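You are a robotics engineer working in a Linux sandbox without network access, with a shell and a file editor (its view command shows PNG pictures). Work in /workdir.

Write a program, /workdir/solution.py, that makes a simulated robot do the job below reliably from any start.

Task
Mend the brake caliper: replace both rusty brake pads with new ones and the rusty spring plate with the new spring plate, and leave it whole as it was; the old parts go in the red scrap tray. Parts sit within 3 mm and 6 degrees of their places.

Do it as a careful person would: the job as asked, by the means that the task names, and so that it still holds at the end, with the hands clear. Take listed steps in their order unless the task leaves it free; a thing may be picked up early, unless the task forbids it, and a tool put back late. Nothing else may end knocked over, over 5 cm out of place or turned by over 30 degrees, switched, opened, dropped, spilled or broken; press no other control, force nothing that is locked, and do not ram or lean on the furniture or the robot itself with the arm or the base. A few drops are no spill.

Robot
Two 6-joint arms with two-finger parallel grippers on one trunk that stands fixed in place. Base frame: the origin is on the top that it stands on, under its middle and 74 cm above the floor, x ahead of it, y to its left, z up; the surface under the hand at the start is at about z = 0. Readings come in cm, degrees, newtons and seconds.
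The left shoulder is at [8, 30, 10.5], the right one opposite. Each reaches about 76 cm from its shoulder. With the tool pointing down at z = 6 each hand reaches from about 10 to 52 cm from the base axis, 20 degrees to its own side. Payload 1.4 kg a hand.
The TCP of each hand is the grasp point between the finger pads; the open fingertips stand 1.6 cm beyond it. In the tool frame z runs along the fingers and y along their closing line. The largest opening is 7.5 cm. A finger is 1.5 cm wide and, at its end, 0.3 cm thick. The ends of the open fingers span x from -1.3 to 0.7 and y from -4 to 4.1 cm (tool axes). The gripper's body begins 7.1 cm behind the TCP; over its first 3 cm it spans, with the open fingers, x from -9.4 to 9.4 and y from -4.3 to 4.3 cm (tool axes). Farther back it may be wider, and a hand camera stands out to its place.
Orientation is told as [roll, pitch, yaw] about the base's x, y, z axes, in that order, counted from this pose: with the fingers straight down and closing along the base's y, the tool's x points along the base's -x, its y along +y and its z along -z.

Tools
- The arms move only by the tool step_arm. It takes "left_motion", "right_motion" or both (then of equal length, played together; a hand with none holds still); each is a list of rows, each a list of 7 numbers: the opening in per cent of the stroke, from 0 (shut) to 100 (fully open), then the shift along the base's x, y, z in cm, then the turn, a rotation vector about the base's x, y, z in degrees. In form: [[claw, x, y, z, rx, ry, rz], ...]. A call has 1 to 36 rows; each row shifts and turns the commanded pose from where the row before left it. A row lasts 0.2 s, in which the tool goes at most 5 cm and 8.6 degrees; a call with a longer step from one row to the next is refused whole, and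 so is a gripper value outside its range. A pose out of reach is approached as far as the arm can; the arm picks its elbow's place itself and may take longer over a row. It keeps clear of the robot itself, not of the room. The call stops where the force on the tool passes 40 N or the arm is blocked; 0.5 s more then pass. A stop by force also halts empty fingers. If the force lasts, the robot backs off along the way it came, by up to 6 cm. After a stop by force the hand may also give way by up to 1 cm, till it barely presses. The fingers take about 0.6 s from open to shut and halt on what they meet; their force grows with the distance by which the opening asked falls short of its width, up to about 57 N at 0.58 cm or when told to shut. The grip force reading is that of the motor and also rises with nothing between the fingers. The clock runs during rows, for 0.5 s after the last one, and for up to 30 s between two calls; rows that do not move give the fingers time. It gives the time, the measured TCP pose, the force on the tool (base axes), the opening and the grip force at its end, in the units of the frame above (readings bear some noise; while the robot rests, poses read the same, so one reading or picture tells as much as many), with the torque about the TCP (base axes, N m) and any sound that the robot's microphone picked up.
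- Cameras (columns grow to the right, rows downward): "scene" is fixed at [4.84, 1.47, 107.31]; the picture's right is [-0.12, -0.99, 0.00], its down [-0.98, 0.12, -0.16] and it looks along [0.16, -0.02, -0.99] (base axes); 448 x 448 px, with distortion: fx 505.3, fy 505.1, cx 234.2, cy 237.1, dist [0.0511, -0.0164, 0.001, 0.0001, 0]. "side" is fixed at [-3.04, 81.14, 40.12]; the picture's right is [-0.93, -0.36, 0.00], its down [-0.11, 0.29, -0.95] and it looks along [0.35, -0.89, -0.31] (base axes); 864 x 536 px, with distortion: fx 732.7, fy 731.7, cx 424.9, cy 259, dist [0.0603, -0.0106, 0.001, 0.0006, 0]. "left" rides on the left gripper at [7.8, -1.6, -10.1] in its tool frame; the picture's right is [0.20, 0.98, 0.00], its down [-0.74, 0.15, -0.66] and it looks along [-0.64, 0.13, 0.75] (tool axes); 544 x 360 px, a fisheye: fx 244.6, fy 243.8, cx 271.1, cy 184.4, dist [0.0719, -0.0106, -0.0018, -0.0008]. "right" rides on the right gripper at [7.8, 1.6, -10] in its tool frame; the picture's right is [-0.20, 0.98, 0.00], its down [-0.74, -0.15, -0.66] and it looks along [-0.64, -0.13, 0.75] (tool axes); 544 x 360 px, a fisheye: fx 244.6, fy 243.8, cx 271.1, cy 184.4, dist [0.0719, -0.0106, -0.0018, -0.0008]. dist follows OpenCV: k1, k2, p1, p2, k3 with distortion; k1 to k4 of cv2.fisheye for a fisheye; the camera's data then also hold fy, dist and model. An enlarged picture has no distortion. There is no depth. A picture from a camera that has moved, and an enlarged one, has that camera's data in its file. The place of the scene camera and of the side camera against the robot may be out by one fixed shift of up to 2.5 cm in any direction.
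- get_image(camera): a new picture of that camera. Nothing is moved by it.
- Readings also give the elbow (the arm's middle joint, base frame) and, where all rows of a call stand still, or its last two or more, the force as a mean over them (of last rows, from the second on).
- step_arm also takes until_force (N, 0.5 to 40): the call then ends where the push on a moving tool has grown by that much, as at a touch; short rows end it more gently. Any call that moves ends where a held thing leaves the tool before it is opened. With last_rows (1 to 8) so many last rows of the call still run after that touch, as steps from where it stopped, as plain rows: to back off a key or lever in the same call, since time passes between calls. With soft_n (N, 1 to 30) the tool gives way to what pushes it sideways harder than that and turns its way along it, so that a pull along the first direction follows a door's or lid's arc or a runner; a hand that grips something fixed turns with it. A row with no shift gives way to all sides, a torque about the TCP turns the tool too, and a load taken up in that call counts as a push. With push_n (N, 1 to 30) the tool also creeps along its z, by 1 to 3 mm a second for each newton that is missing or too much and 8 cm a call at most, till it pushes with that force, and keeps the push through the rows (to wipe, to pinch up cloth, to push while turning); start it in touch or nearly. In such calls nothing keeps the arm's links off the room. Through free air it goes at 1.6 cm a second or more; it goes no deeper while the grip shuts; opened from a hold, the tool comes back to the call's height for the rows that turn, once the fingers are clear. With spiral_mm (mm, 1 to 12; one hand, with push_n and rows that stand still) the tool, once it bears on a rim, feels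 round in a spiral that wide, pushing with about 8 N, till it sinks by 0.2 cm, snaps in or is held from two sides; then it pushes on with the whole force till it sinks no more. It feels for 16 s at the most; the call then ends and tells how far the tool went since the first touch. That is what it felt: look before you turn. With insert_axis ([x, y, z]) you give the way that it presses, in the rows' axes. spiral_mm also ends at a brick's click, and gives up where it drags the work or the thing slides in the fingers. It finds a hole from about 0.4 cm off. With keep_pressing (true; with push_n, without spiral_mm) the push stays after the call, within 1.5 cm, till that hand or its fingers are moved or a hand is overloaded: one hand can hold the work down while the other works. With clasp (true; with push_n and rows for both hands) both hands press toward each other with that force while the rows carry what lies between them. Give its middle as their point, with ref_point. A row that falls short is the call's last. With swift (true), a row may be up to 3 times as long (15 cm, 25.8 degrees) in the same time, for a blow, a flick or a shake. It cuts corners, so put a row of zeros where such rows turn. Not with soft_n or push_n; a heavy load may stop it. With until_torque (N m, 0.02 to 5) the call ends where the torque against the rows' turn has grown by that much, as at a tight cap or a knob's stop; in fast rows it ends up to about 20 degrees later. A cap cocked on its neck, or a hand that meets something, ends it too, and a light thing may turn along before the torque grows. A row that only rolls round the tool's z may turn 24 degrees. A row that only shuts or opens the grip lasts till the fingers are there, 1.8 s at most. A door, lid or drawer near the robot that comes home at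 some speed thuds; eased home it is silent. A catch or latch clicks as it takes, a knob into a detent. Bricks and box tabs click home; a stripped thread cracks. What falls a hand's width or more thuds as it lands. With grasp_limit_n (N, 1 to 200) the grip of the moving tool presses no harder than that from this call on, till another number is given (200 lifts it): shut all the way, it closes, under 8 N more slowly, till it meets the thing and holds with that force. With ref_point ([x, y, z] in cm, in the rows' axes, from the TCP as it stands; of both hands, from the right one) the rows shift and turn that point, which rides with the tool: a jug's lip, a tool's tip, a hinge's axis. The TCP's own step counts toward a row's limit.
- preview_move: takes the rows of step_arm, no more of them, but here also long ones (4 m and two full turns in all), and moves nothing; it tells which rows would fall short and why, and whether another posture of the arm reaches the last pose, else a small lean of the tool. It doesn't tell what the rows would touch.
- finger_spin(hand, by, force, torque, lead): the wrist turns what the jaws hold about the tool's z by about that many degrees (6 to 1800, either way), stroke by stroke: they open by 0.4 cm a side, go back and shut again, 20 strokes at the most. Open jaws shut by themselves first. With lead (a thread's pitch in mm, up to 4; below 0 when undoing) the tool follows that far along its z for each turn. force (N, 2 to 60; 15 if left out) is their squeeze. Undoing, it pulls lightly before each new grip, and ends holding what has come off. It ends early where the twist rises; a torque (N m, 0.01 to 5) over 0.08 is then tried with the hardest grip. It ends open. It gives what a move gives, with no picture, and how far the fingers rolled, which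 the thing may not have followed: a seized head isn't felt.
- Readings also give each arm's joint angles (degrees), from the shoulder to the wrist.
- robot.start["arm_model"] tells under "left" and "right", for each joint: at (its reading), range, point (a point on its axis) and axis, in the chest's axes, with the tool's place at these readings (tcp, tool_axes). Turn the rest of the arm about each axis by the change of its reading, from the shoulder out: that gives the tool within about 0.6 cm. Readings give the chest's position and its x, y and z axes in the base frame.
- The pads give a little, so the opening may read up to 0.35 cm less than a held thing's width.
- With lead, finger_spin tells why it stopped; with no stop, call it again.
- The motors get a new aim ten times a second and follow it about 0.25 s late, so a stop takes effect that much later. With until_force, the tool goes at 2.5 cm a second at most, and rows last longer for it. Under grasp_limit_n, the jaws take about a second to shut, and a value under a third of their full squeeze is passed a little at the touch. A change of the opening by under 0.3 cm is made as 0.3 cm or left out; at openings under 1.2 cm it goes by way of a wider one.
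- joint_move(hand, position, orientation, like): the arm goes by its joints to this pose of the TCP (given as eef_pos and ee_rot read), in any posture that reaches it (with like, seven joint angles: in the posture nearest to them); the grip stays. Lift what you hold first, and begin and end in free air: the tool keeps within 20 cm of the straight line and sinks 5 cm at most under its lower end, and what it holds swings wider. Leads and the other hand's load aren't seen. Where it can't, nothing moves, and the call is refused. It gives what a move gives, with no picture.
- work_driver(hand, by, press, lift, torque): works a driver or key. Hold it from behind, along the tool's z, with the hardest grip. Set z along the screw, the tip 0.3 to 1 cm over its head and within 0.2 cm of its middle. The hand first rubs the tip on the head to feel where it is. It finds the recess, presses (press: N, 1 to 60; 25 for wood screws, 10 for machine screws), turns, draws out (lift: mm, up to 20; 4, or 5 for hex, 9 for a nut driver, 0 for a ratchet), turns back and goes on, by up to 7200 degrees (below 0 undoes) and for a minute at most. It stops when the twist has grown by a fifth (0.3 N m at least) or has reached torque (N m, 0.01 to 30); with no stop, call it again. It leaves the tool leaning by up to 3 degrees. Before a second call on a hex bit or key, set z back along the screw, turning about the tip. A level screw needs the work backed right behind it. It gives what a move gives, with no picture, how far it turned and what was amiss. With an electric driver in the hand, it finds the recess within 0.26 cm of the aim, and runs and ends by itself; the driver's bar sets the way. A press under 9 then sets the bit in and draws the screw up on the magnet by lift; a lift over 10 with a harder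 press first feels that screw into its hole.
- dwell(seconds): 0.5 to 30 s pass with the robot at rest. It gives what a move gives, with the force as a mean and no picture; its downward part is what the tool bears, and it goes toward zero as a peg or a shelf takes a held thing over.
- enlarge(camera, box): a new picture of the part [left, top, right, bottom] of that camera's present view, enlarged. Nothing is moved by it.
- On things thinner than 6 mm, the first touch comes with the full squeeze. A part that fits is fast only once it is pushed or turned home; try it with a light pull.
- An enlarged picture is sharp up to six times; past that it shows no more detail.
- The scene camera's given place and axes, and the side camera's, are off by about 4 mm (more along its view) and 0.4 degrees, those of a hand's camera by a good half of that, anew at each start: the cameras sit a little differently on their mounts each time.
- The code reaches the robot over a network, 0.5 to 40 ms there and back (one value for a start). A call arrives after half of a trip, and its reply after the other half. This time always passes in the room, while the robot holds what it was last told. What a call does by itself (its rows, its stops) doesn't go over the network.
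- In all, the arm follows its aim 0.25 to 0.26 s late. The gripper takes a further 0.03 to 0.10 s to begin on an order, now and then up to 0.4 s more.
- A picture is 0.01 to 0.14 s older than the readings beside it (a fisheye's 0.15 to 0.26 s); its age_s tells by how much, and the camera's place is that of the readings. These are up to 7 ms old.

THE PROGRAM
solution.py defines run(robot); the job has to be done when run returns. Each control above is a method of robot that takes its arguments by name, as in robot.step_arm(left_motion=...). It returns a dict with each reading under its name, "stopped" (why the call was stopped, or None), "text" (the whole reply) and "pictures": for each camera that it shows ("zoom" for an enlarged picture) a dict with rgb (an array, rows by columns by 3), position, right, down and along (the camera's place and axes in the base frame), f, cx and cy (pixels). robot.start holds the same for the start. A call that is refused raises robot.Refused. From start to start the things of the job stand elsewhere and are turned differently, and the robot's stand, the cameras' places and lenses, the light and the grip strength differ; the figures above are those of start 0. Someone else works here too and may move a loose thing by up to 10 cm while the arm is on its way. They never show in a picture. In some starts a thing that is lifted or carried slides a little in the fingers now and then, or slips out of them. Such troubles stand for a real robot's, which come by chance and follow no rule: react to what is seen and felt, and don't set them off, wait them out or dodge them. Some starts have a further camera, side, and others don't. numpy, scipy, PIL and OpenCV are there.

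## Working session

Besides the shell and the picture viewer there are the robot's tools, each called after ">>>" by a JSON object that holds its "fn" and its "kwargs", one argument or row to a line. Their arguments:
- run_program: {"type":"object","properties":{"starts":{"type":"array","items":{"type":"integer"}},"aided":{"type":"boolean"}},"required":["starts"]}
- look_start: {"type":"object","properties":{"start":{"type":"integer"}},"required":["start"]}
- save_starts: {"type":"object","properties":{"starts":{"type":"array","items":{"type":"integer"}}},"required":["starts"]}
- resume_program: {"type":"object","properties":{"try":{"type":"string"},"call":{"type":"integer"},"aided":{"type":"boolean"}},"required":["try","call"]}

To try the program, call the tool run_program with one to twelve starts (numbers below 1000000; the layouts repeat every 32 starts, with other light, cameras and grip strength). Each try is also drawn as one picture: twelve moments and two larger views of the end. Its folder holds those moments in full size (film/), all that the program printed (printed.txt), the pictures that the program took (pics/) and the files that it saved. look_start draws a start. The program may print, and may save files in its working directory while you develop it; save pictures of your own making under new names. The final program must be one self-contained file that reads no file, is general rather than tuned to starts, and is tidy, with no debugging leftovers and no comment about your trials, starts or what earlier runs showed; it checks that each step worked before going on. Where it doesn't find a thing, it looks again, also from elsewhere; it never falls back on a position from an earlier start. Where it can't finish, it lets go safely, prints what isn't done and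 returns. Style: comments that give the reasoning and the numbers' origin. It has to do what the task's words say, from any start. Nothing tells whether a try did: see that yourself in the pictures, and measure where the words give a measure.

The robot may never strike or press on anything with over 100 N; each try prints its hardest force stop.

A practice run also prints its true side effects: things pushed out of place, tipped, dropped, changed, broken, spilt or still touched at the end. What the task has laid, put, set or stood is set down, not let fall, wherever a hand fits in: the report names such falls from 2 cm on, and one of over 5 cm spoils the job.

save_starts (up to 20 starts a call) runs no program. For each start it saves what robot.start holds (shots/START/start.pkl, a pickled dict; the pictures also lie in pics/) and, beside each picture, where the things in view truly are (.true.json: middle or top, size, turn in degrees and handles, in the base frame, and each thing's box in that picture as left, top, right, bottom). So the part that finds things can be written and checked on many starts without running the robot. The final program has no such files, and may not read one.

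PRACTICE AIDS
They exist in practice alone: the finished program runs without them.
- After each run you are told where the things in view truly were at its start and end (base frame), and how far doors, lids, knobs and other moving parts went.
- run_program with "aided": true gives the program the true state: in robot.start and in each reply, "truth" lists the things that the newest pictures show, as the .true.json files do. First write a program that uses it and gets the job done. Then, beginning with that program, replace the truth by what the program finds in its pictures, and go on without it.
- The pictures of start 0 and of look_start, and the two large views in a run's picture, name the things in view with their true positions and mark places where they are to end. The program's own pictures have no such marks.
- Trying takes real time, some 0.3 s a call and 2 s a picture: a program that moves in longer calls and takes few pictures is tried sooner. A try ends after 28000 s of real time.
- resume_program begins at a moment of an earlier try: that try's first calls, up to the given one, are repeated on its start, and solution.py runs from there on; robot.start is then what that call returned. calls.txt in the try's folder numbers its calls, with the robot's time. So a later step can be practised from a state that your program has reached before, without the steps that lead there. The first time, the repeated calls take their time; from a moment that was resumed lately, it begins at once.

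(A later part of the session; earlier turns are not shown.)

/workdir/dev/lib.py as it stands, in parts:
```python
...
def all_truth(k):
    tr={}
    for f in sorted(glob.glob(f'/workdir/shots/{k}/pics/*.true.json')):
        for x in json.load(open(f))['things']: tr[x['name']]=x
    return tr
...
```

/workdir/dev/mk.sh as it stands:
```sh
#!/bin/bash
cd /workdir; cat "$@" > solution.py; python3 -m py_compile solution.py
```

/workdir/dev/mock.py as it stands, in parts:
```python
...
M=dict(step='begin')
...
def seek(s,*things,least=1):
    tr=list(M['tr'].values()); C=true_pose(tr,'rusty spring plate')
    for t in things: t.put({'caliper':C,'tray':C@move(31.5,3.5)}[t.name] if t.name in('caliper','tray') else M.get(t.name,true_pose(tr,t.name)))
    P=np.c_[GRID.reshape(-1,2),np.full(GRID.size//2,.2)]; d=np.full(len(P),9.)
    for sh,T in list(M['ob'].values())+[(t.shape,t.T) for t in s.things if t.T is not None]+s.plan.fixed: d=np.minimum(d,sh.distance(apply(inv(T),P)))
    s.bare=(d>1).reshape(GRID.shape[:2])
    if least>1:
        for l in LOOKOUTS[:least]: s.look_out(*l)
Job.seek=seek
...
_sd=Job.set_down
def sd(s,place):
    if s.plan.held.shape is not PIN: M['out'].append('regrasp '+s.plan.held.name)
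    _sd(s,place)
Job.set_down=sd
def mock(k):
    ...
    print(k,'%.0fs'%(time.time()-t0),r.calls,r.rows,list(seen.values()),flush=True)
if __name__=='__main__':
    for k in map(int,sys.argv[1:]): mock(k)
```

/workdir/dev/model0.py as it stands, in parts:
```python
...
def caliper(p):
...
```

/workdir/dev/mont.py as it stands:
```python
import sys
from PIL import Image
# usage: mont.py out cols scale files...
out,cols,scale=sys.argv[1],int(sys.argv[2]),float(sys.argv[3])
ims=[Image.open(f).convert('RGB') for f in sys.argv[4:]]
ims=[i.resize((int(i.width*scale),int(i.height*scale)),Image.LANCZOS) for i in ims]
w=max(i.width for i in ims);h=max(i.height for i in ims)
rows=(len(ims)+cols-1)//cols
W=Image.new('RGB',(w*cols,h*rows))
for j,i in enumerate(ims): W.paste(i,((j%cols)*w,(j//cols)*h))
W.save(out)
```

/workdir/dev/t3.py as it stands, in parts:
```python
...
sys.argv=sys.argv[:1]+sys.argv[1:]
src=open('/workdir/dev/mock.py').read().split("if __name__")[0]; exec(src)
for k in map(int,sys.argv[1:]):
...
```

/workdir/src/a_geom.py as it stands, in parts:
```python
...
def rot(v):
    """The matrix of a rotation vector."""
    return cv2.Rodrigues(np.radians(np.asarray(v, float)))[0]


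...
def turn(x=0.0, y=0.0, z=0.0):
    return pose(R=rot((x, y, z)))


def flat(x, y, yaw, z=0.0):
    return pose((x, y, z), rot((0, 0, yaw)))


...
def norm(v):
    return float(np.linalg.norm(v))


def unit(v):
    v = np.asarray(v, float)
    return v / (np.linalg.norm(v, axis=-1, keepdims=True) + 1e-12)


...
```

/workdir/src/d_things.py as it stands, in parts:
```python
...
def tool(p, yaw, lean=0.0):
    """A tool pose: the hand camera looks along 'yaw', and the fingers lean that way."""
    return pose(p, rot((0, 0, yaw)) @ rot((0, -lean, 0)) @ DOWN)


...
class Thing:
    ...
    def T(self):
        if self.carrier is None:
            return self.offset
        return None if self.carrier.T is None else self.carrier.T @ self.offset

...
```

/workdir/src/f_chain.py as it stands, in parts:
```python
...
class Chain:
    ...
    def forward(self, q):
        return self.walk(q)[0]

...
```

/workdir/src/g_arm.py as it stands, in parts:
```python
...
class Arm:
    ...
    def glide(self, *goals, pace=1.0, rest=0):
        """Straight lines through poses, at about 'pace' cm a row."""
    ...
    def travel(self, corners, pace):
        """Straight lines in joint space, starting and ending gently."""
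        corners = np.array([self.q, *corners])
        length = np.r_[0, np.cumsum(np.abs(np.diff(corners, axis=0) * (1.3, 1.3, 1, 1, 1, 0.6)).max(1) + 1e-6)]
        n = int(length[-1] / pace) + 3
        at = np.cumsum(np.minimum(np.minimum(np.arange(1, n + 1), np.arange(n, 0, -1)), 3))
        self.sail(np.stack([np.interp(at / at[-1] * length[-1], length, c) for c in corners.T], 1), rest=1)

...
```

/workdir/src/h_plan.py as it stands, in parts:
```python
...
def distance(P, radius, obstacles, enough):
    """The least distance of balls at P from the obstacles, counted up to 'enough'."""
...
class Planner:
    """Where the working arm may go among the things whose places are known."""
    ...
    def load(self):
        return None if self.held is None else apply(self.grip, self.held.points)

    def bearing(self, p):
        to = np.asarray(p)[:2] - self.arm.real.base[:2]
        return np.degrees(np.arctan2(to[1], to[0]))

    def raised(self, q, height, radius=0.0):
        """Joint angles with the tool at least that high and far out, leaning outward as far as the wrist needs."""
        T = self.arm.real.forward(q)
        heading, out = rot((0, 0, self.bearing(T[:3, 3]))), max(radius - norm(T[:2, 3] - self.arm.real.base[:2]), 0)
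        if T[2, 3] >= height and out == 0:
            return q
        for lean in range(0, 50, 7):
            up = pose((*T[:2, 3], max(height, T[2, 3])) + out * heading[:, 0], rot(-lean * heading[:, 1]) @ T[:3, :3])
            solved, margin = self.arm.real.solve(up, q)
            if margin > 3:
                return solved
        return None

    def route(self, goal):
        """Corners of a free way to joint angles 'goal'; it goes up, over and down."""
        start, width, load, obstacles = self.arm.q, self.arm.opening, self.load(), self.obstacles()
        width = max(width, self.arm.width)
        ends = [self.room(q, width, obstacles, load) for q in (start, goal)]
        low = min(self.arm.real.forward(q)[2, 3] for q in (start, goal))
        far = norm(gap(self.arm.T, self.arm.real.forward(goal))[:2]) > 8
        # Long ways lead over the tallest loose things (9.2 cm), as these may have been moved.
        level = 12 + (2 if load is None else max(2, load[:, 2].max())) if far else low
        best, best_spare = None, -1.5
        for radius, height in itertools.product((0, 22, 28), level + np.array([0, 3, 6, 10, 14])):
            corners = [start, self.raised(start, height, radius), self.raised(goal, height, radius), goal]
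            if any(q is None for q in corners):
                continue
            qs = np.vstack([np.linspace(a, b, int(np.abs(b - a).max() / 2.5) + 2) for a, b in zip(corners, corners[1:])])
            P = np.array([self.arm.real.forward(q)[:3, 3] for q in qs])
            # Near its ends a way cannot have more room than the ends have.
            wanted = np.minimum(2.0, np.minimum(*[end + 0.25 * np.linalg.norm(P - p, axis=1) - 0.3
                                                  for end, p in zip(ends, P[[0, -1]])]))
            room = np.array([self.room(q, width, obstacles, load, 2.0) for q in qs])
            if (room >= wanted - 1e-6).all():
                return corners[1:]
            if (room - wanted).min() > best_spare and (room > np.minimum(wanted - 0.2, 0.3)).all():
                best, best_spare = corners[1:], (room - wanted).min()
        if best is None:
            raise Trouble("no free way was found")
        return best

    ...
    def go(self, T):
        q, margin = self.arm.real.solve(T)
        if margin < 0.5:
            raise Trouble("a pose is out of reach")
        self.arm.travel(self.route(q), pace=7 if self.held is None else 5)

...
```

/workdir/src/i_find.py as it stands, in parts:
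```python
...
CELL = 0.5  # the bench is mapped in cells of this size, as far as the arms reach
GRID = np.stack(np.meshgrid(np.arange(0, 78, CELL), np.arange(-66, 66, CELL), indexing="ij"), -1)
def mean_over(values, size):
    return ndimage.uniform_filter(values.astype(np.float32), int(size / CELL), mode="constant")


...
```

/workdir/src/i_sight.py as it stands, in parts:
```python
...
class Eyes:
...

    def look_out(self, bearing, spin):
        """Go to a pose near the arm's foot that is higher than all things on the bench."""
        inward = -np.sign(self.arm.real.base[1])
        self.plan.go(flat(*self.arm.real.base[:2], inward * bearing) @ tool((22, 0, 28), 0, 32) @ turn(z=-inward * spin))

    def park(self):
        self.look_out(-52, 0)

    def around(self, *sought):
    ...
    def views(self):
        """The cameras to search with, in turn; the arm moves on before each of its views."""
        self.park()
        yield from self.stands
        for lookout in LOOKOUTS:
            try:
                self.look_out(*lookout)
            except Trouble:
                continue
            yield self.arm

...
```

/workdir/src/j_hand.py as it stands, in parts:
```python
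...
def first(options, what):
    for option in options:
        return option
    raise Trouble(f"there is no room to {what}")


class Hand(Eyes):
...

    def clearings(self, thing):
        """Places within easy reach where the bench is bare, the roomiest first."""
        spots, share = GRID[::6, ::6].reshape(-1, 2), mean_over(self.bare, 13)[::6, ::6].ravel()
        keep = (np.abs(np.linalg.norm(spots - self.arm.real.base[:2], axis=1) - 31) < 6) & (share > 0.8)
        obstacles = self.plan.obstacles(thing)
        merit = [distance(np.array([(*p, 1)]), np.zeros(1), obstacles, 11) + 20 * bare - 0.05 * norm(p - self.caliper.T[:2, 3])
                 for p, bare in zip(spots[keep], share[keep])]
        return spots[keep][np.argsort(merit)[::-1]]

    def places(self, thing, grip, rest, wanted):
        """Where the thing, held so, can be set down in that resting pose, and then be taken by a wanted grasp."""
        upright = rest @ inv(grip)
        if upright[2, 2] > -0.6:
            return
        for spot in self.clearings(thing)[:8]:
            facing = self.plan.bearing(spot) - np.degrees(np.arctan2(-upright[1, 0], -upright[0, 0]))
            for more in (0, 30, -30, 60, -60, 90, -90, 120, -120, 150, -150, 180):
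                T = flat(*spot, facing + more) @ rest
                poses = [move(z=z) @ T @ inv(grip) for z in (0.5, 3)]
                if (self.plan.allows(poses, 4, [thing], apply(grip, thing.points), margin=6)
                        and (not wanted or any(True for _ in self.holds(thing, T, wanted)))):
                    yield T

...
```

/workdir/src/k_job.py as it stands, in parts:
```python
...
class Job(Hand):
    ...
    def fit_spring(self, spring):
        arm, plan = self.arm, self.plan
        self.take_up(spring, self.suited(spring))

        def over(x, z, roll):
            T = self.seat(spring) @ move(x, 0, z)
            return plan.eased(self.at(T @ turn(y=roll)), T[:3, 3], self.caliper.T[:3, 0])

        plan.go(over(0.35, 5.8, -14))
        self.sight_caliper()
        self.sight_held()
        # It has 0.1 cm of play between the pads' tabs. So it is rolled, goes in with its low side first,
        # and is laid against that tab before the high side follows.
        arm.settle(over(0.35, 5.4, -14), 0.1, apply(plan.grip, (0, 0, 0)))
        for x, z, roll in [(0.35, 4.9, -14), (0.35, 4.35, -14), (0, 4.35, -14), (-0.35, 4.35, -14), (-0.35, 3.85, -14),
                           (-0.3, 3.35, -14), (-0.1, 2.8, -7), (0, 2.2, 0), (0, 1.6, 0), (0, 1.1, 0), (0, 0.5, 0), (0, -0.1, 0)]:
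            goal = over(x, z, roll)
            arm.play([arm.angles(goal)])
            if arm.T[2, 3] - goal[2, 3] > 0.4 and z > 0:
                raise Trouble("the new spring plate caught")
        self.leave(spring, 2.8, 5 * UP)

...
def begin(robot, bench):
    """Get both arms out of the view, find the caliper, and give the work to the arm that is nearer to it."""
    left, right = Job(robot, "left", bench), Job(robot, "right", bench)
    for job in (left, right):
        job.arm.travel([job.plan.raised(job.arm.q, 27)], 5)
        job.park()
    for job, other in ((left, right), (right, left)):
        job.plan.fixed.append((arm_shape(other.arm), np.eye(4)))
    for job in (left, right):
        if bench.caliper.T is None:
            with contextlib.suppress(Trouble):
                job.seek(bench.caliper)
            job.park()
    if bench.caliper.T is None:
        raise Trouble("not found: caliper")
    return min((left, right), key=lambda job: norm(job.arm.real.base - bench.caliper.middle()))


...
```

View /workdir/dev/m.png

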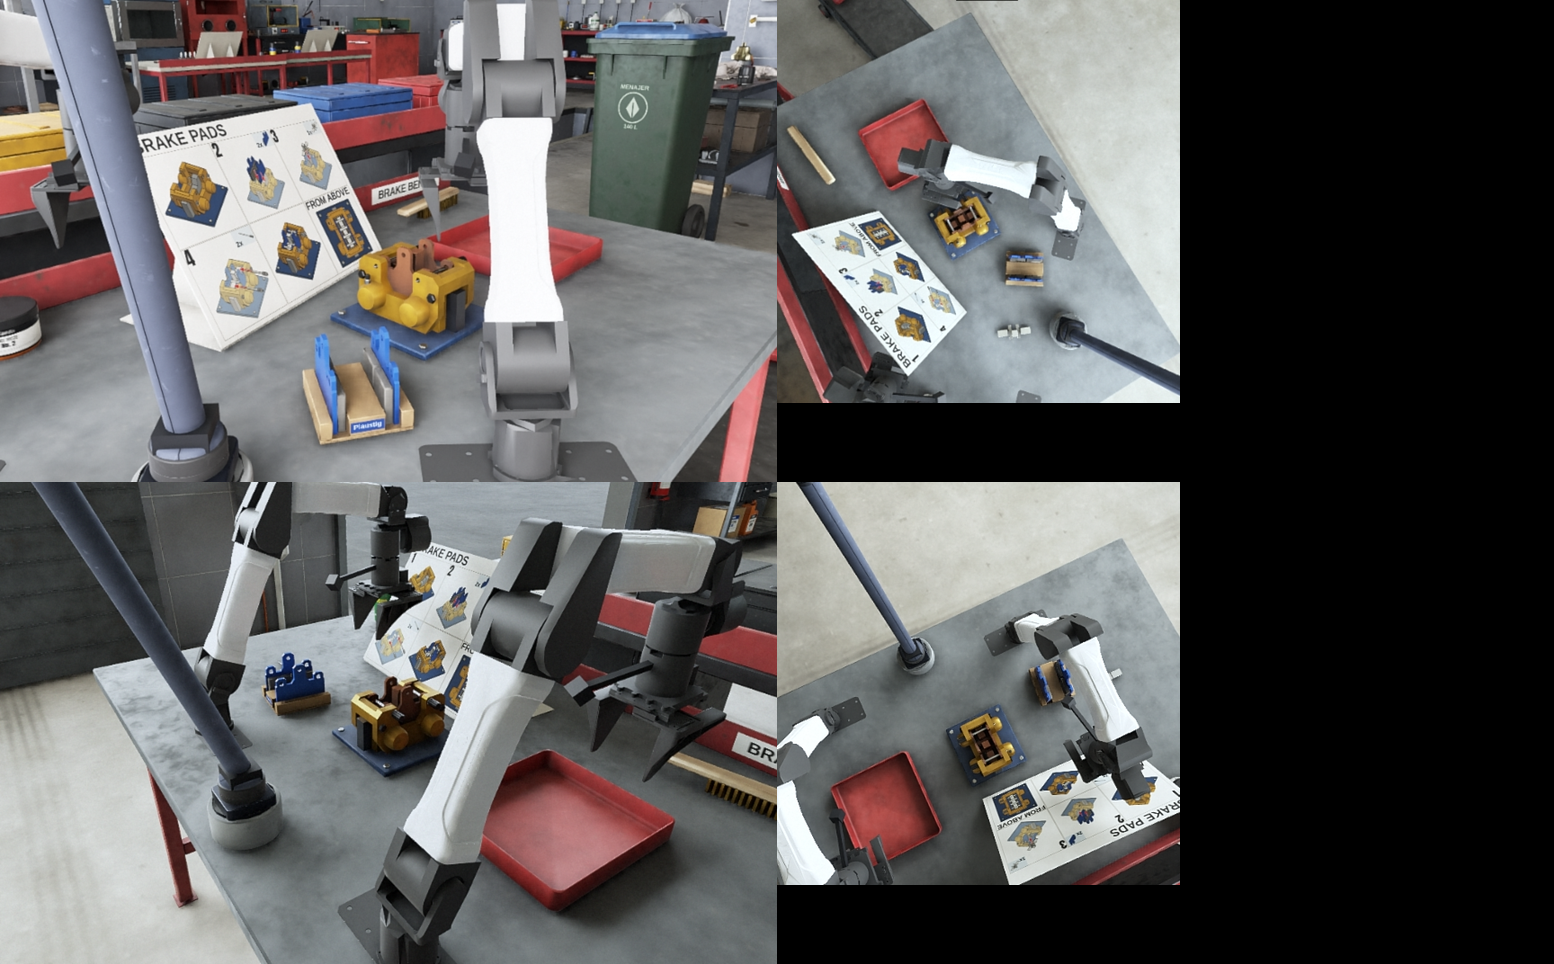

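```bash
cd /workdir && python3 - <<'E'
s=open('src/i_sight.py').read()
s=s.replace('''    def look_out(self, bearing, spin):
        """Go to a pose near the arm's foot that is higher than all things on the bench."""
        inward = -np.sign(self.arm.real.base[1])
        self.plan.go(flat(*self.arm.real.base[:2], inward * bearing) @ tool((22, 0, 28), 0, 32) @ turn(z=-inward * spin))

    def park(self):
        self.look_out(-52, 0)
''','''    def lookout(self, bearing, spin):
        """A pose near the arm's foot that is higher than all things on the bench."""
        inward = -np.sign(self.arm.real.base[1])
        return flat(*self.arm.real.base[:2], inward * bearing) @ tool((22, 0, 28), 0, 32) @ turn(z=-inward * spin)

    def park(self):
        self.plan.go(self.lookout(-52, 0))
''')
s=s.replace("self.look_out(*lookout)","self.plan.go(self.lookout(*lookout))")
open('src/i_sight.py','w').write(s)
s=open('src/k_job.py').read()
s=s.replace("job.arm.travel([job.plan.raised(job.arm.q, 27)], 5)","job.arm.glide(job.lookout(0, 0), pace=2.5)")
open('src/k_job.py','w').write(s)
s=open('src/j_hand.py').read()
a=s.index("    def clearings"); b=s.index("    def places")
s=s[:a]+'''    def clearings(self, thing):
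        """Places within easy reach where the bench is bare, also beyond them, where the hand overhangs; the best first."""
        base, share, obstacles = self.arm.real.base[:2], mean_over(self.bare, 13), self.plan.obstacles(thing)

        def bare(p):
            return share[tuple(np.clip((p - GRID[0, 0]) / CELL, 0, np.subtract(share.shape, 1)).astype(int))]

        def merit(p):
            room = distance(np.array([(*p, 1)]), np.zeros(1), obstacles, 11)
            return room + 20 * bare(p) + 12 * bare(p + 11 * unit(p - base)) - 0.05 * norm(p - self.caliper.T[:2, 3])

        spots = [p for p in GRID[::6, ::6].reshape(-1, 2) if abs(norm(p - base) - 30) < 6 and bare(p) > 0.8]
        return sorted(spots, key=merit, reverse=True)

'''+s[b:]
open('src/j_hand.py','w').write(s)
s=open('dev/mock.py').read()
s=s.replace("s.look_out(*l)","s.plan.go(s.lookout(*l))")
s=s.replace("    _sd(s,place)","    else: M['out'].append('pin%s'%np.round(place[:2,3]).astype(int).tolist())\n    _sd(s,place)")
open('dev/mock.py','w').write(s)
E
export OMP_NUM_THREADS=1 OPENBLAS_NUM_THREADS=1; python3 dev/mock.py 4 9 17 25 28 16; python3 - <<'E'
exec(open('/workdir/dev/mock.py').read().replace("__name__=='__main__'","False"))
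_r=Planner.route
def route(s,goal):
    try: return _r(s,goal)
    except Trouble:
        print('start',s.arm.q,s.arm.T[:3,3],'goal',goal,s.arm.real.forward(goal)[:3,3],[s.room(q,s.arm.opening,s.obstacles(),s.load()) for q in (s.arm.q,goal)],s.arm.opening,s.arm.width)
        for h in (14,17,20): print([None if (q:=s.raised(goal,h,r)) is None else round(s.room(q,3,s.obstacles()),1) for r in (0,22,28)])
        raise
Planner.route=route
mock(16); print(all_truth(16)['new spring plate'])
E
```

```text
4 4s 249 1006 ['pin[29, -50]', 'pin[19, 6]']
9 4s 250 994 ['pin[33, -43]', 'pin[23, -54]', 'begin near leaflet 0.0']
17 4s 250 993 ['pin[33, -43]', 'pin[23, -54]', 'begin near leaflet -1.5']
25 6s 250 1021 ['pin[33, -43]', 'pin[23, -54]', 'begin near leaflet -1.1']
28 6s 251 1055 ['pin[20, 54]', 'pin[16, 0]']
16 5s 225 935 ['pin[29, -50]', 'pin[20, -54]', 'fit_spring:no free way was found @fit_spring:85,take_up:54,fetch:118']
16 5s 225 935 ['pin[29, -50]', 'pin[20, -54]', 'fit_spring:no free way was found @fit_spring:85,take_up:54,fetch:118']
{'name': 'new spring plate', 'centre': [12.0, 19.0, 1.7], 'size': [3.9, 9.8, 3.4], 'yaw': 114.0, 'tilt': 0, 'foot_top_z': [0.0, 3.4], 'box': [164, 421, 220, 481]}
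```

```bash
cd /workdir && export OMP_NUM_THREADS=1 OPENBLAS_NUM_THREADS=1; python3 - <<'E'
exec(open('/workdir/dev/mock.py').read().replace("__name__=='__main__'","False"))
_r=Planner.route
def route(s,goal):
    try: return _r(s,goal)
    except Trouble:
        print('start',s.arm.q,s.arm.T[:3,3],'goal',goal,s.arm.real.forward(goal)[:3,3],[s.room(q,s.arm.opening,s.obstacles(),s.load()) for q in (s.arm.q,goal)],s.arm.opening,s.arm.width,file=sys.stderr)
        for h in (14,17,20): print([None if (q:=s.raised(goal,h,r)) is None else round(s.room(q,3,s.obstacles()),1) for r in (0,22,28)],file=sys.stderr)
        raise
Planner.route=route
mock(16)
_g=Planner.go; cnt=[0]
def go(s,T):
    cnt[0]+=1
    if M['step'].startswith('begin'): M['step']='begin%d:%s'%(cnt[0],np.round(T[:3,3]).astype(int).tolist())
    _g(s,T)
Planner.go=go
for k in (9,17,25): cnt[0]=0; mock(k)
E
```

```text
16 5s 225 935 ['pin[29, -50]', 'pin[20, -54]', 'fit_spring:no free way was found @fit_spring:85,take_up:54,fetch:118']
9 4s 250 994 ['pin[33, -43]', 'pin[23, -54]', 'begin near leaflet 0.0']
17 4s 250 993 ['pin[33, -43]', 'pin[23, -54]', 'begin near leaflet -1.5']
25 5s 250 1021 ['pin[33, -43]', 'pin[23, -54]', 'begin near leaflet -1.1']start [ 19.11 -12.23 108.76  65.34  81.42 -24.51] [ 29.55 -21.12  15.3 ] goal [ 82.15  46.58  48.97  69.01  80.62 -30.57] [12.2  18.55  7.92] [np.float64(1.7388849264790371), np.float64(0.10828475512778368)] 2.8 2.4
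[np.float64(-0.2), np.float64(-0.2), np.float64(-0.2)]
[np.float64(-0.7), np.float64(-0.7), np.float64(-0.7)]
[np.float64(-0.4), np.float64(-0.4), np.float64(-0.4)]
```

```bash
cd /workdir && export OMP_NUM_THREADS=1 OPENBLAS_NUM_THREADS=1; python3 - <<'E'
s=open('src/h_plan.py').read()
s=s.replace('''    def raised(self, q, height, radius=0.0):
        """Joint angles with the tool at least that high and far out, leaning outward as far as the wrist needs."""
        T = self.arm.real.forward(q)
        heading, out = rot((0, 0, self.bearing(T[:3, 3]))), max(radius - norm(T[:2, 3] - self.arm.real.base[:2]), 0)
''','''    def raised(self, q, height, radius=None):
        """Joint angles with the tool at least that high, and that far out, leaning outward as far as the wrist needs."""
        T = self.arm.real.forward(q)
        heading, out = rot((0, 0, self.bearing(T[:3, 3]))), radius - norm(T[:2, 3] - self.arm.real.base[:2]) if radius else 0
''')
s=s.replace("itertools.product((0, 22, 28), level","itertools.product((None, 28, 22, 38), level")
open('src/h_plan.py','w').write(s)
E
python3 dev/mock.py 16; python3 - <<'E'
exec(open('/workdir/dev/lib.py').read())
for k in (9,17,25):
    st=pickle.load(open(f'shots/{k}/start.pkl','rb')); print([st[h+'_eef_pos'] for h in('left','right')],all_truth(k)['leaflet'])
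E
python3 dev/mont.py dev/m.png 3 1 shots/17/pics/*left.png shots/25/pics/*left.png shots/25/pics/*scene.png
```

```text
16 6s 250 1032 ['pin[29, -50]', 'pin[20, -54]']
[[38.94, 21.89, 13.72], [39.93, -29.66, 13.07]] {'name': 'leaflet', 'centre': [50.2, -4.6, 13.3], 'size': [42.0, 19.3, 26.5], 'yaw': -47.0, 'tilt': 0, 'foot_top_z': [0.0, 26.5], 'box': [388, 85, 678, 318]}
[[38.94, 21.87, 13.2], [39.92, -29.66, 13.09]] {'name': 'leaflet', 'centre': [52.9, 0.5, 13.3], 'size': [42.0, 19.3, 26.5], 'yaw': -32.0, 'tilt': 0, 'foot_top_z': [0.0, 26.5], 'box': [133, 113, 425, 392]}
[[38.93, 21.85, 13.07], [39.95, -29.7, 13.08]] {'name': 'leaflet', 'centre': [51.5, -0.7, 13.3], 'size': [42.0, 19.3, 26.5], 'yaw': -34.0, 'tilt': 0, 'foot_top_z': [0.0, 26.5], 'box': [172, 95, 441, 359]}
```

View /workdir/dev/m.png

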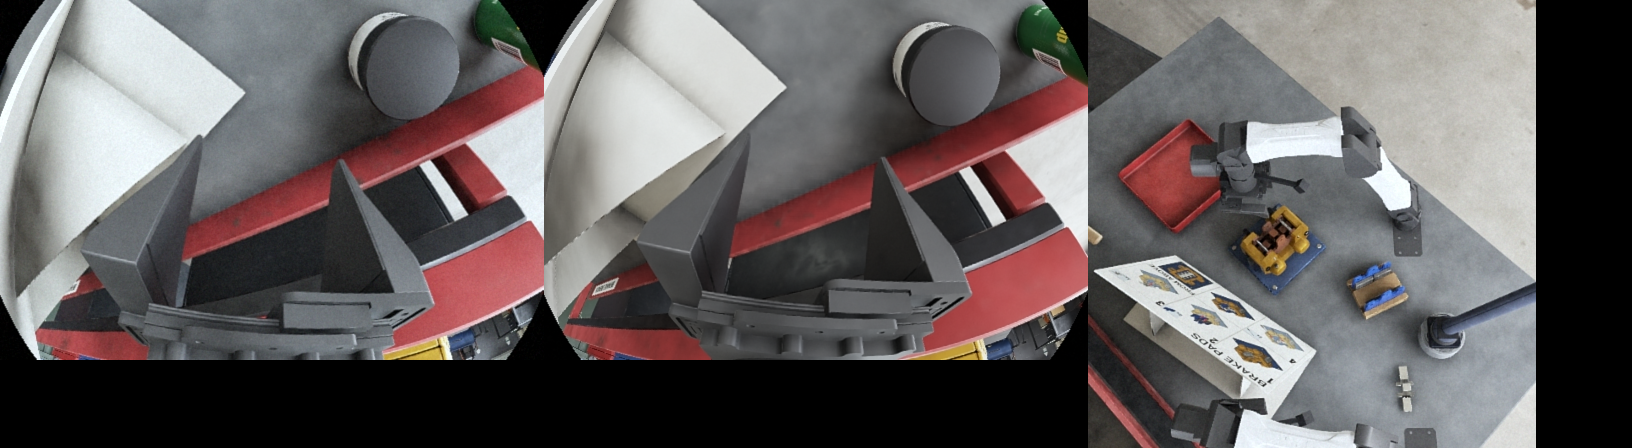

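```bash
cd /workdir && dev/mk.sh src/*.py dev/dbg.py && echo ok
```

```text
ok
```

>>> {"fn": "run_program", "kwargs": {
  "starts": [37,41]
}}

```text
start 37: the program ran to its end; ended at 739 s after 490 calls; force stops 0; side effects: none; picture: runs/023_start37/film.png
truly, at the start (base frame, cm): new blue brake pad middle [30.9, 22.7, 4.8], turned -92.0 degrees; new blue brake pad middle [31.0, 28.3, 4.8], turned 88.0 degrees; new spring plate middle [15.8, 7.2, 1.7], turned -12.0 degrees; pad pin middle [27.7, 6.1, 8.4], turned -90.0 degrees; pad pin middle [35.3, 6.1, 8.4], turned -90.0 degrees; rusty brake pad middle [31.5, 5.2, 7.2], turned -90.0 degrees; rusty brake pad middle [31.5, 8.8, 7.2], turned 90.0 degrees; rusty spring plate middle [31.5, 7.0, 8.9], turned -90.0 degrees; red scrap tray inside top [35.0, -24.5, 0.4], turned -90.0 degrees; red scrap tray middle [35.0, -24.5, 1.8], turned -90.0 degrees; pad holder middle [31.0, 25.5, 1.2], turned -92.0 degrees; caliper brush middle [62.9, -35.5, 1.9], turned -81.0 degrees; leaflet middle [59.7, 9.5, 13.3], turned -93.0 degrees; pad paste tub middle [66.0, 49.0, 2.8], turned -102.0 degrees; caliper cleaner aerosol middle [67.0, 62.0, 10.0], turned -82.0 degrees
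truly, at the end (base frame, cm): new blue brake pad middle [31.5, 8.8, 7.2], turned 90.0 degrees; new blue brake pad middle [31.5, 5.2, 7.2], turned -90.0 degrees; new spring plate middle [31.6, 7.1, 8.9], turned -90.0 degrees; pad pin middle [27.7, 6.1, 8.4], turned -176.0 degrees; pad pin middle [35.3, 6.1, 8.4], turned -6.0 degrees; rusty brake pad middle [40.0, -29.9, 1.2], turned -93.0 degrees; rusty brake pad middle [29.6, -30.3, 1.2], turned 87.0 degrees; rusty spring plate middle [29.7, -19.3, 2.1], turned -90.0 degrees; red scrap tray inside top [35.0, -24.5, 0.4], turned -90.0 degrees; pad holder middle [31.0, 25.5, 1.2], turned -92.0 degrees; red scrap tray middle [35.0, -24.5, 1.8], turned -90.0 degrees
TROUBLE the tray is not where it was @run,persist,g,scrap #162
The caliper is mended, and the old parts are in the tray.

start 41: the program ran to its end; ended at 485 s after 324 calls; force stops 0; side effects: none; picture: runs/023_start41/film.png
truly, at the start (base frame, cm): new blue brake pad middle [22.1, -17.2, 4.8], turned -35.0 degrees; new blue brake pad middle [17.5, -14.0, 4.8], turned 145.0 degrees; new spring plate middle [15.4, 0.5, 1.7], turned 142.0 degrees; pad pin middle [36.5, -25.6, 8.4], turned -45.0 degrees; pad pin middle [41.8, -20.2, 8.4], turned -45.0 degrees; rusty brake pad middle [39.8, -23.6, 7.2], turned -45.0 degrees; rusty brake pad middle [37.2, -21.0, 7.2], turned 135.0 degrees; rusty spring plate middle [38.5, -22.3, 8.9], turned -45.0 degrees; red scrap tray inside top [63.3, -42.1, 0.4], turned -45.0 degrees; pad paste tub middle [33.2, 31.8, 2.8], turned -57.0 degrees; caliper cleaner aerosol middle [24.7, 41.7, 10.0], turned -37.0 degrees; leaflet middle [50.2, -4.6, 13.3], turned -47.0 degrees; pad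 holder middle [19.8, -15.6, 1.2], turned -35.0 degrees; red scrap tray middle [63.3, -42.1, 1.8], turned -45.0 degrees; sleeve case middle [74.6, 46.5, 16.8], turned 140.0 degrees; sleeve case lid middle [73.6, 45.4, 22.3], turned to -0.0 degrees (shut 0.0, open 105.0)
truly, at the end (base frame, cm): new blue brake pad middle [39.8, -23.5, 7.2], turned -45.0 degrees; new blue brake pad middle [37.2, -21.0, 7.2], turned 135.0 degrees; new spring plate middle [15.4, 0.5, 1.7], turned 142.0 degrees; pad pin middle [29.3, -40.0, 0.5], turned 68.0 degrees; pad pin middle [23.4, -50.7, 0.5], turned -136.0 degrees; rusty brake pad middle [71.0, -42.4, 1.2], turned -46.0 degrees; rusty brake pad middle [63.9, -50.2, 1.2], turned 134.0 degrees; rusty spring plate middle [54.4, -40.8, 2.1], turned -45.0 degrees; red scrap tray inside top [63.3, -42.1, 0.4], turned -45.0 degrees; caliper cleaner aerosol middle [24.7, 41.7, 10.0], turned -37.0 degrees; pad paste tub middle [33.2, 31.8, 2.8], turned -57.0 degrees; pad holder middle [19.8, -15.6, 1.2], turned -35.0 degrees
truly, parts that move: sleeve case lid turns from 0 (shut) to 105 (open) degrees: -0 at the start, -0 to -0 on the way, -0 at the end
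TROUBLE there is no room to reach the new spring plate @fit_spring,take_up,fetch,first #288
TROUBLE there is no room to reach the new spring plate @fit_spring,take_up,fetch,first #302
TROUBLE there is no room to reach the new spring plate @fit_spring,take_up,fetch,first #309
TROUBLE there is no room to reach the new spring plate @fit_spring,take_up,fetch,first #316
TROUBLE there is no room to reach the new spring plate @fit_spring,take_up,fetch,first #323
Gave up: there is no room to reach the new spring plate. Not done: fit a new spring plate, put back a pin, put back a pin.
```

```bash
cd /workdir
grep -v '^    ' runs/023_start41/log.txt | cut -c1-190 | head -150
```

```text
===== seek caliper #4 7s
  f001_view
  f002_CALIPER SWEEP scene [ 38. -21.] 0.56 684 [ 37.   -21.51   2.04] yaw -45 tilt 0 6.4s
  -> [('caliper', [37.0, -21.5, 2.0], -45)] [[0.0, 0.0, 0.0], [0.0, 0.0, 0.0]]
===== calibrate #8 20s
  f003_CALIPER SWEEP hand [ 37.   -21.51] 0.45 713 [ 38.2  -22.61  -0.82] yaw -44 tilt 2 4.3s
  f004_CALIPER sight_caliper 0.44 716 [ 0.01 -0.    0.04  0.05 -0.09 -0.05]
  f005_CALIPER sight_caliper 0.46 775 [ 0.11  0.01 -0.01 -0.03 -0.4  -0.06]
  f006_CALIPER sight_caliper 0.47 767 [ 0.09 -0.24 -0.21 -0.28  0.02 -0.09]
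  f007_CALIPER sight_caliper 0.38 739 [ 0.05 -0.09  0.07 -0.52  0.15 -0.28]
  f008_CALIPER sight_caliper 0.51 721 [-0.15 -0.05 -0.06 -0.19  0.37  0.03]
  f009_CALIPER sight_caliper 0.49 805 [ 0.07 -0.03  0.04 -0.17  0.09 -0.31]
  f010_CALIPER sight_caliper 0.43 759 [-0.06  0.04  0.06  0.18  0.08 -0.01]
  f011_CALIPER sight_caliper 0.46 731 [-0.08  0.01 -0.01 -0.01 -0.    0.16]
  f012_CALIPER sight_caliper 0.43 750 [ 0.07  0.02 -0.    0.12 -0.25  0.13]
  f013_CALIPER sight_caliper 0.40 651 [ 0.12 -0.08  0.03  0.09 -0.01 -0.24]
  f014_CALIPER SWEEP scene [ 38.75 -21.64] 0.55 684 [ 37.   -21.52   2.03] yaw -45 tilt 0 3.8s
  f015_CALIPER SWEEP side [ 38.75 -21.64] 0.08 568 [ 54.99 -31.38  -0.25] yaw 140 tilt 1 3.7s
  -> [('caliper', [38.8, -21.6, 0.0], -44)] [[1.7, -0.1, -2.0]]
===== seek tray pad holder new spring plate #42 74s
  f016_view
  f017_TRAY SWEEP scene [ 67.  -36.5] 0.25 651 [ 63.98 -41.16  -0.05] yaw 135 tilt 0 14.5s
  f018_HOLDER SWEEP scene [ 19.  -12.5] 0.64 846 [ 19.92 -15.03   0.14] yaw -34 tilt 1 2.8s
  f019_NEW_SPRING SWEEP scene [35.5 -2. ] 0.38 415 [43.43  2.08  3.38] yaw -88 tilt 149 3.5s
  f020_view
  f021_TRAY SWEEP hand [ 64.5 -41. ] 0.41 687 [ 64.3  -41.21  -0.36] yaw 136 tilt 0 13.8s
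  f022_view
  -> [('tray', [64.3, -41.2, -0.4], 136), ('pad holder', [19.9, -15.0, 0.1], -34), ('new spring plate', [43.4, 2.1, 3.4], -88)] [[1.7, -0.1, -2.0]]
===== remove_pin pin #54 139s
  f023_CALIPER sight_caliper 0.49 576 [ 0.08 -0.06 -0.03 -0.31 -0.34 -0.01]
   >> heard: pop
  f024_PIN sight_held 0.41 339 [ 0.15 -0.01 -0.03  0.   -0.7   0.09]
  f025_PIN sight_held 0.49 352 [ 0.05  0.02 -0.2  -0.01 -2.13 -0.07]
  f026_PIN sight_held 0.39 340 [ 0.2  -0.02  0.19  0.01  6.22  0.16]
  f027_PIN sight_held 0.17 342 [-0.15 -0.01  0.03  0.    3.44 -0.  ]
  f028_PIN sight_held 0.40 343 [ 0.26 -0.03  0.42  0.01 13.05  0.21]
  f029_PIN sight_held 0.19 337 [ 0.04 -0.02 -0.26  0.   -3.24 -0.02]
  f030_PIN sight_held 0.18 326 [ 0.29 -0.01  0.22  0.   -1.42 -0.05]
===== set_down  #77 160s
  f031_PIN sight_held 0.46 345 [-0.11 -0.03  0.11  0.01 -1.82  0.01]
  f032_PIN sight 0.47 322 [-0.07 -0.66 -0.01 -0.01  0.22  0.  ]
===== remove_pin pin #87 172s
  f033_CALIPER sight_caliper 0.49 806 [ 0.06 -0.01  0.04  0.09 -0.15 -0.05]
   >> heard: pop
  f034_PIN sight_held 0.41 347 [ 0.04 -0.03  0.06  0.01  3.06  0.21]
  f035_PIN sight_held 0.45 344 [ 0.08 -0.02 -0.26  0.    1.86  0.04]
  f036_PIN sight_held 0.39 346 [ 0.1  -0.03  0.27  0.01 10.7   0.25]
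  f037_PIN sight_held 0.39 343 [-0.06  0.02 -0.39 -0.   -4.93 -0.1 ]
  f038_PIN sight_held 0.18 338 [ 0.26 -0.02  0.43  0.    2.21  0.01]
  f039_PIN sight_held 0.20 328 [-0.02 -0.01 -0.26  0.   -0.76  0.  ]
  f040_PIN sight_held 0.18 337 [ 0.36 -0.02  0.67  0.    8.64  0.07]
===== set_down  #112 196s
  f041_PIN sight_held 0.59 348 [ 0.19 -0.04 -0.13 -0.01 -0.99  0.14]
  f042_PIN sight 0.63 313 [-0.54  0.41 -0.07  0.08  0.21  1.46]
===== scrap rusty spring plate #123 211s
  f043_CALIPER sight_caliper 0.48 666 [ 0.02  0.02  0.02  0.09  0.02 -0.03]
  f044_TRAY sight 0.46 681 [ 0.27 -0.08  0.23 -0.24 -0.26  0.51]
  f045_OLD_SPRING sight_held 0.52 748 [ 0.01 -0.03 -0.12 -0.24  0.65  0.07]
  f046_OLD_SPRING sight 0.58 464 [ 0.12 -0.1   0.2   0.   -0.05 -0.3 ]
===== scrap rusty pad #150 235s
  f047_CALIPER sight_caliper 0.52 727 [-0.1   0.02  0.04 -0.11  0.17  0.16]
  f048_TRAY sight 0.33 372 [-0.29  0.63  0.3  -0.38  0.07 -0.24]
  f049_OLD_PAD sight_held 0.65 653 [-0.01  0.13  0.05  0.97  0.05 -0.02]
  f050_OLD_PAD sight 0.57 536 [ 0.16  0.03 -0.1  -0.05 -0.44 -0.  ]
===== scrap rusty pad #181 264s
  f051_CALIPER sight_caliper 0.47 764 [-0.02  0.01  0.   -0.06  0.08  0.02]
  f052_TRAY sight 0.46 424 [ 0.02 -0.6   0.    0.28  0.13 -0.16]
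  f053_OLD_PAD sight_held 0.46 485 [ 0.01 -0.16 -0.04 -0.5  -0.07  0.1 ]
  f054_OLD_PAD sight 0.53 394 [-0.03  0.17 -0.7   0.25  0.13 -0.08]
===== fit_pad new pad #214 297s
===== pick new pad   #214 297s
  f055_NEW_PAD sight 0.51 743 [ 0.02 -0.13 -0.15 -0.07 -0.34  0.56]
  f056_CALIPER sight_caliper 0.49 761 [-0.21  0.06 -0.   -0.16  0.07  0.3 ]
  f057_NEW_PAD sight_held 0.45 642 [ 0.    0.13 -0.01  0.61  0.02 -0.05]
  f058_NEW_PAD sight_lodged 0.52 372 [-0.11 -0.01  0.04  0.05  0.42  0.41]
===== fit_pad new pad #253 330s
===== pick new pad   #253 330s
  f059_NEW_PAD sight 0.50 608 [-0.09  0.09 -0.2   0.04  0.35  0.66]
  f060_CALIPER sight_caliper 0.51 688 [-0.03  0.03  0.01 -0.07 -0.09  0.09]
  f061_NEW_PAD sight_held 0.41 498 [-0.   -0.08  0.05 -0.73 -0.02 -0.05]
  f062_NEW_PAD sight_held 0.39 495 [ 0.03 -0.74  0.14 -6.33 -0.19 -0.19]
  f063_NEW_PAD sight_held 0.41 497 [-0.    0.91  0.09  7.25 -0.01 -0.05]
  f064_NEW_PAD sight_held 0.23 531 [ 0.02 -0.92  0.16 -5.04 -0.13 -0.23]
  f065_NEW_PAD sight_held 0.25 454 [-0.04  0.72  0.25  7.25  0.01  0.09]
  f066_NEW_PAD sight_held 0.19 496 [ 0.05 -1.14  0.08 -3.65 -0.17 -0.12]
  f067_NEW_PAD sight_held 0.16 397 [-0.04  0.16  0.45  3.89  0.05  0.02]
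  f068_NEW_PAD sight_lodged 0.40 294 [-0.02  0.03  0.06 -0.48 -0.23  0.25]
  f069_NEW_PAD sight_lodged 0.43 297 [ 0.01  0.14 -0.84 -0.3  -0.26  0.42]
  f070_NEW_PAD sight_lodged 0.22 360 [ 0.02  0.06 -0.19  0.17 -0.14 -0.2 ]
  f071_NEW_PAD sight_lodged 0.15 382 [ 0.12 -0.06 -0.29 -0.37  0.87 -0.12]
  f072_NEW_PAD sight_lodged 0.20 446 [-0.2   0.12 -0.01 -0.33 -1.19  1.1 ]
  f073_NEW_PAD sight_lodged 0.20 482 [-0.07  0.12 -0.12  0.64 -1.4   1.12]
  f074_NEW_PAD sight_lodged 0.23 470 [ 0.1   0.04 -0.03  0.77  0.78  0.54]
  f075_NEW_PAD sight_lodged 0.21 446 [-0.05  0.06 -0.45  0.4   0.61 -1.61]
===== fit_spring new spring plate #288 365s
TROUBLE there is no room to reach the new spring plate @fit_spring,take_up,fetch,first #288
===== withdraw #288 365s
===== relocate new spring plate #295 369s
  f076_NEW_SPRING sight 0.17 678 [-0.71  1.44  0.87  0.11 -0.68  1.08]
  f077_NEW_SPRING SWEEP hand [42.71  1.76] 0.27 213 [52.15 -4.92 -0.02] yaw 94 tilt 0 14.7s
===== seek new spring plate #299 387s
  f078_view
  f079_NEW_SPRING SWEEP scene [35.5 -2. ] 0.37 410 [43.43  2.08  3.38] yaw -89 tilt 149 3.1s
  -> [('new spring plate', [43.4, 2.1, 3.4], -89)] [[1.7, -0.1, -2.0]]
  -> [('new spring plate', [43.4, 2.1, 3.4], -89)] [[1.7, -0.1, -2.0]]
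===== fit_spring new spring plate #302 400s
TROUBLE there is no room to reach the new spring plate @fit_spring,take_up,fetch,first #302
===== withdraw #302 400s
===== relocate new spring plate #302 400s
  f080_NEW_SPRING sight 0.16 707 [-0.39  1.31  0.8   0.07 -3.21  5.48]
  f081_NEW_SPRING SWEEP hand [42.55  2.06] 0.22 314 [49.42 -4.91  3.36] yaw -37 tilt 148 14.2s
===== seek new spring plate #306 421s
  f082_view
  f083_NEW_SPRING SWEEP scene [35.5 -2. ] 0.36 408 [43.43  2.1   3.38] yaw -88 tilt 149 3.4s
  -> [('new spring plate', [43.4, 2.1, 3.4], -88)] [[1.7, -0.1, -2.0]]
  -> [('new spring plate', [43.4, 2.1, 3.4], -88)] [[1.7, -0.1, -2.0]]
===== fit_spring new spring plate #309 435s
TROUBLE there is no room to reach the new spring plate @fit_spring,take_up,fetch,first #309
===== withdraw #309 435s
===== relocate new spring plate #309 435s
  f084_NEW_SPRING sight 0.17 697 [-1.09  1.48  0.79  0.26 -1.06  1.68]
  f085_NEW_SPRING SWEEP hand [42.54  2.07] 0.26 313 [49.3  -6.23  1.84] yaw 79 tilt 108 14.1s
===== seek new spring plate #313 456s
  f086_view
  f087_NEW_SPRING SWEEP scene [35.5 -2. ] 0.36 412 [43.42  2.1   3.38] yaw -88 tilt 149 3.2s
  -> [('new spring plate', [43.4, 2.1, 3.4], -88)] [[1.7, -0.1, -2.0]]
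  -> [('new spring plate', [43.4, 2.1, 3.4], -88)] [[1.7, -0.1, -2.0]]
===== fit_spring new spring plate #316 470s
TROUBLE there is no room to reach the new spring plate @fit_spring,take_up,fetch,first #316
===== withdraw #316 470s
===== relocate new spring plate #316 470s
  f088_NEW_SPRING sight 0.17 697 [-1.11  1.45  0.78  0.27 -0.8   1.46]
  f089_NEW_SPRING SWEEP hand [42.54  2.07] 0.20 320 [49.67 -4.8   3.29] yaw -39 tilt 148 14.2s
===== seek new spring plate #320 491s
  f090_view
  f091_NEW_SPRING SWEEP scene [35.5 -2. ] 0.37 412 [43.42  2.09  3.39] yaw -88 tilt 149 2.8s
  -> [('new spring plate', [43.4, 2.1, 3.4], -88)] [[1.7, -0.1, -2.0]]
  -> [('new spring plate', [43.4, 2.1, 3.4], -88)] [[1.7, -0.1, -2.0]]
===== fit_spring new spring plate #323 504s
TROUBLE there is no room to reach the new spring plate @fit_spring,take_up,fetch,first #323
===== stand_back #323 504s
```

```bash
cd /workdir/runs/023_start41 && python3 ../../dev/mont.py ../../dev/m.png 3 0.9 f016*.jpg f019*.jpg f015*.jpg f017*.jpg f020*.jpg f022*.jpg f024*.jpg f048*.jpg f061*.jpg; ls | head -5; du -sh .
```

```text
calls.txt
f001_view.jpg
f001_view.pkl
f002_CALIPER.jpg
f002_CALIPER.pkl
46M	.
```

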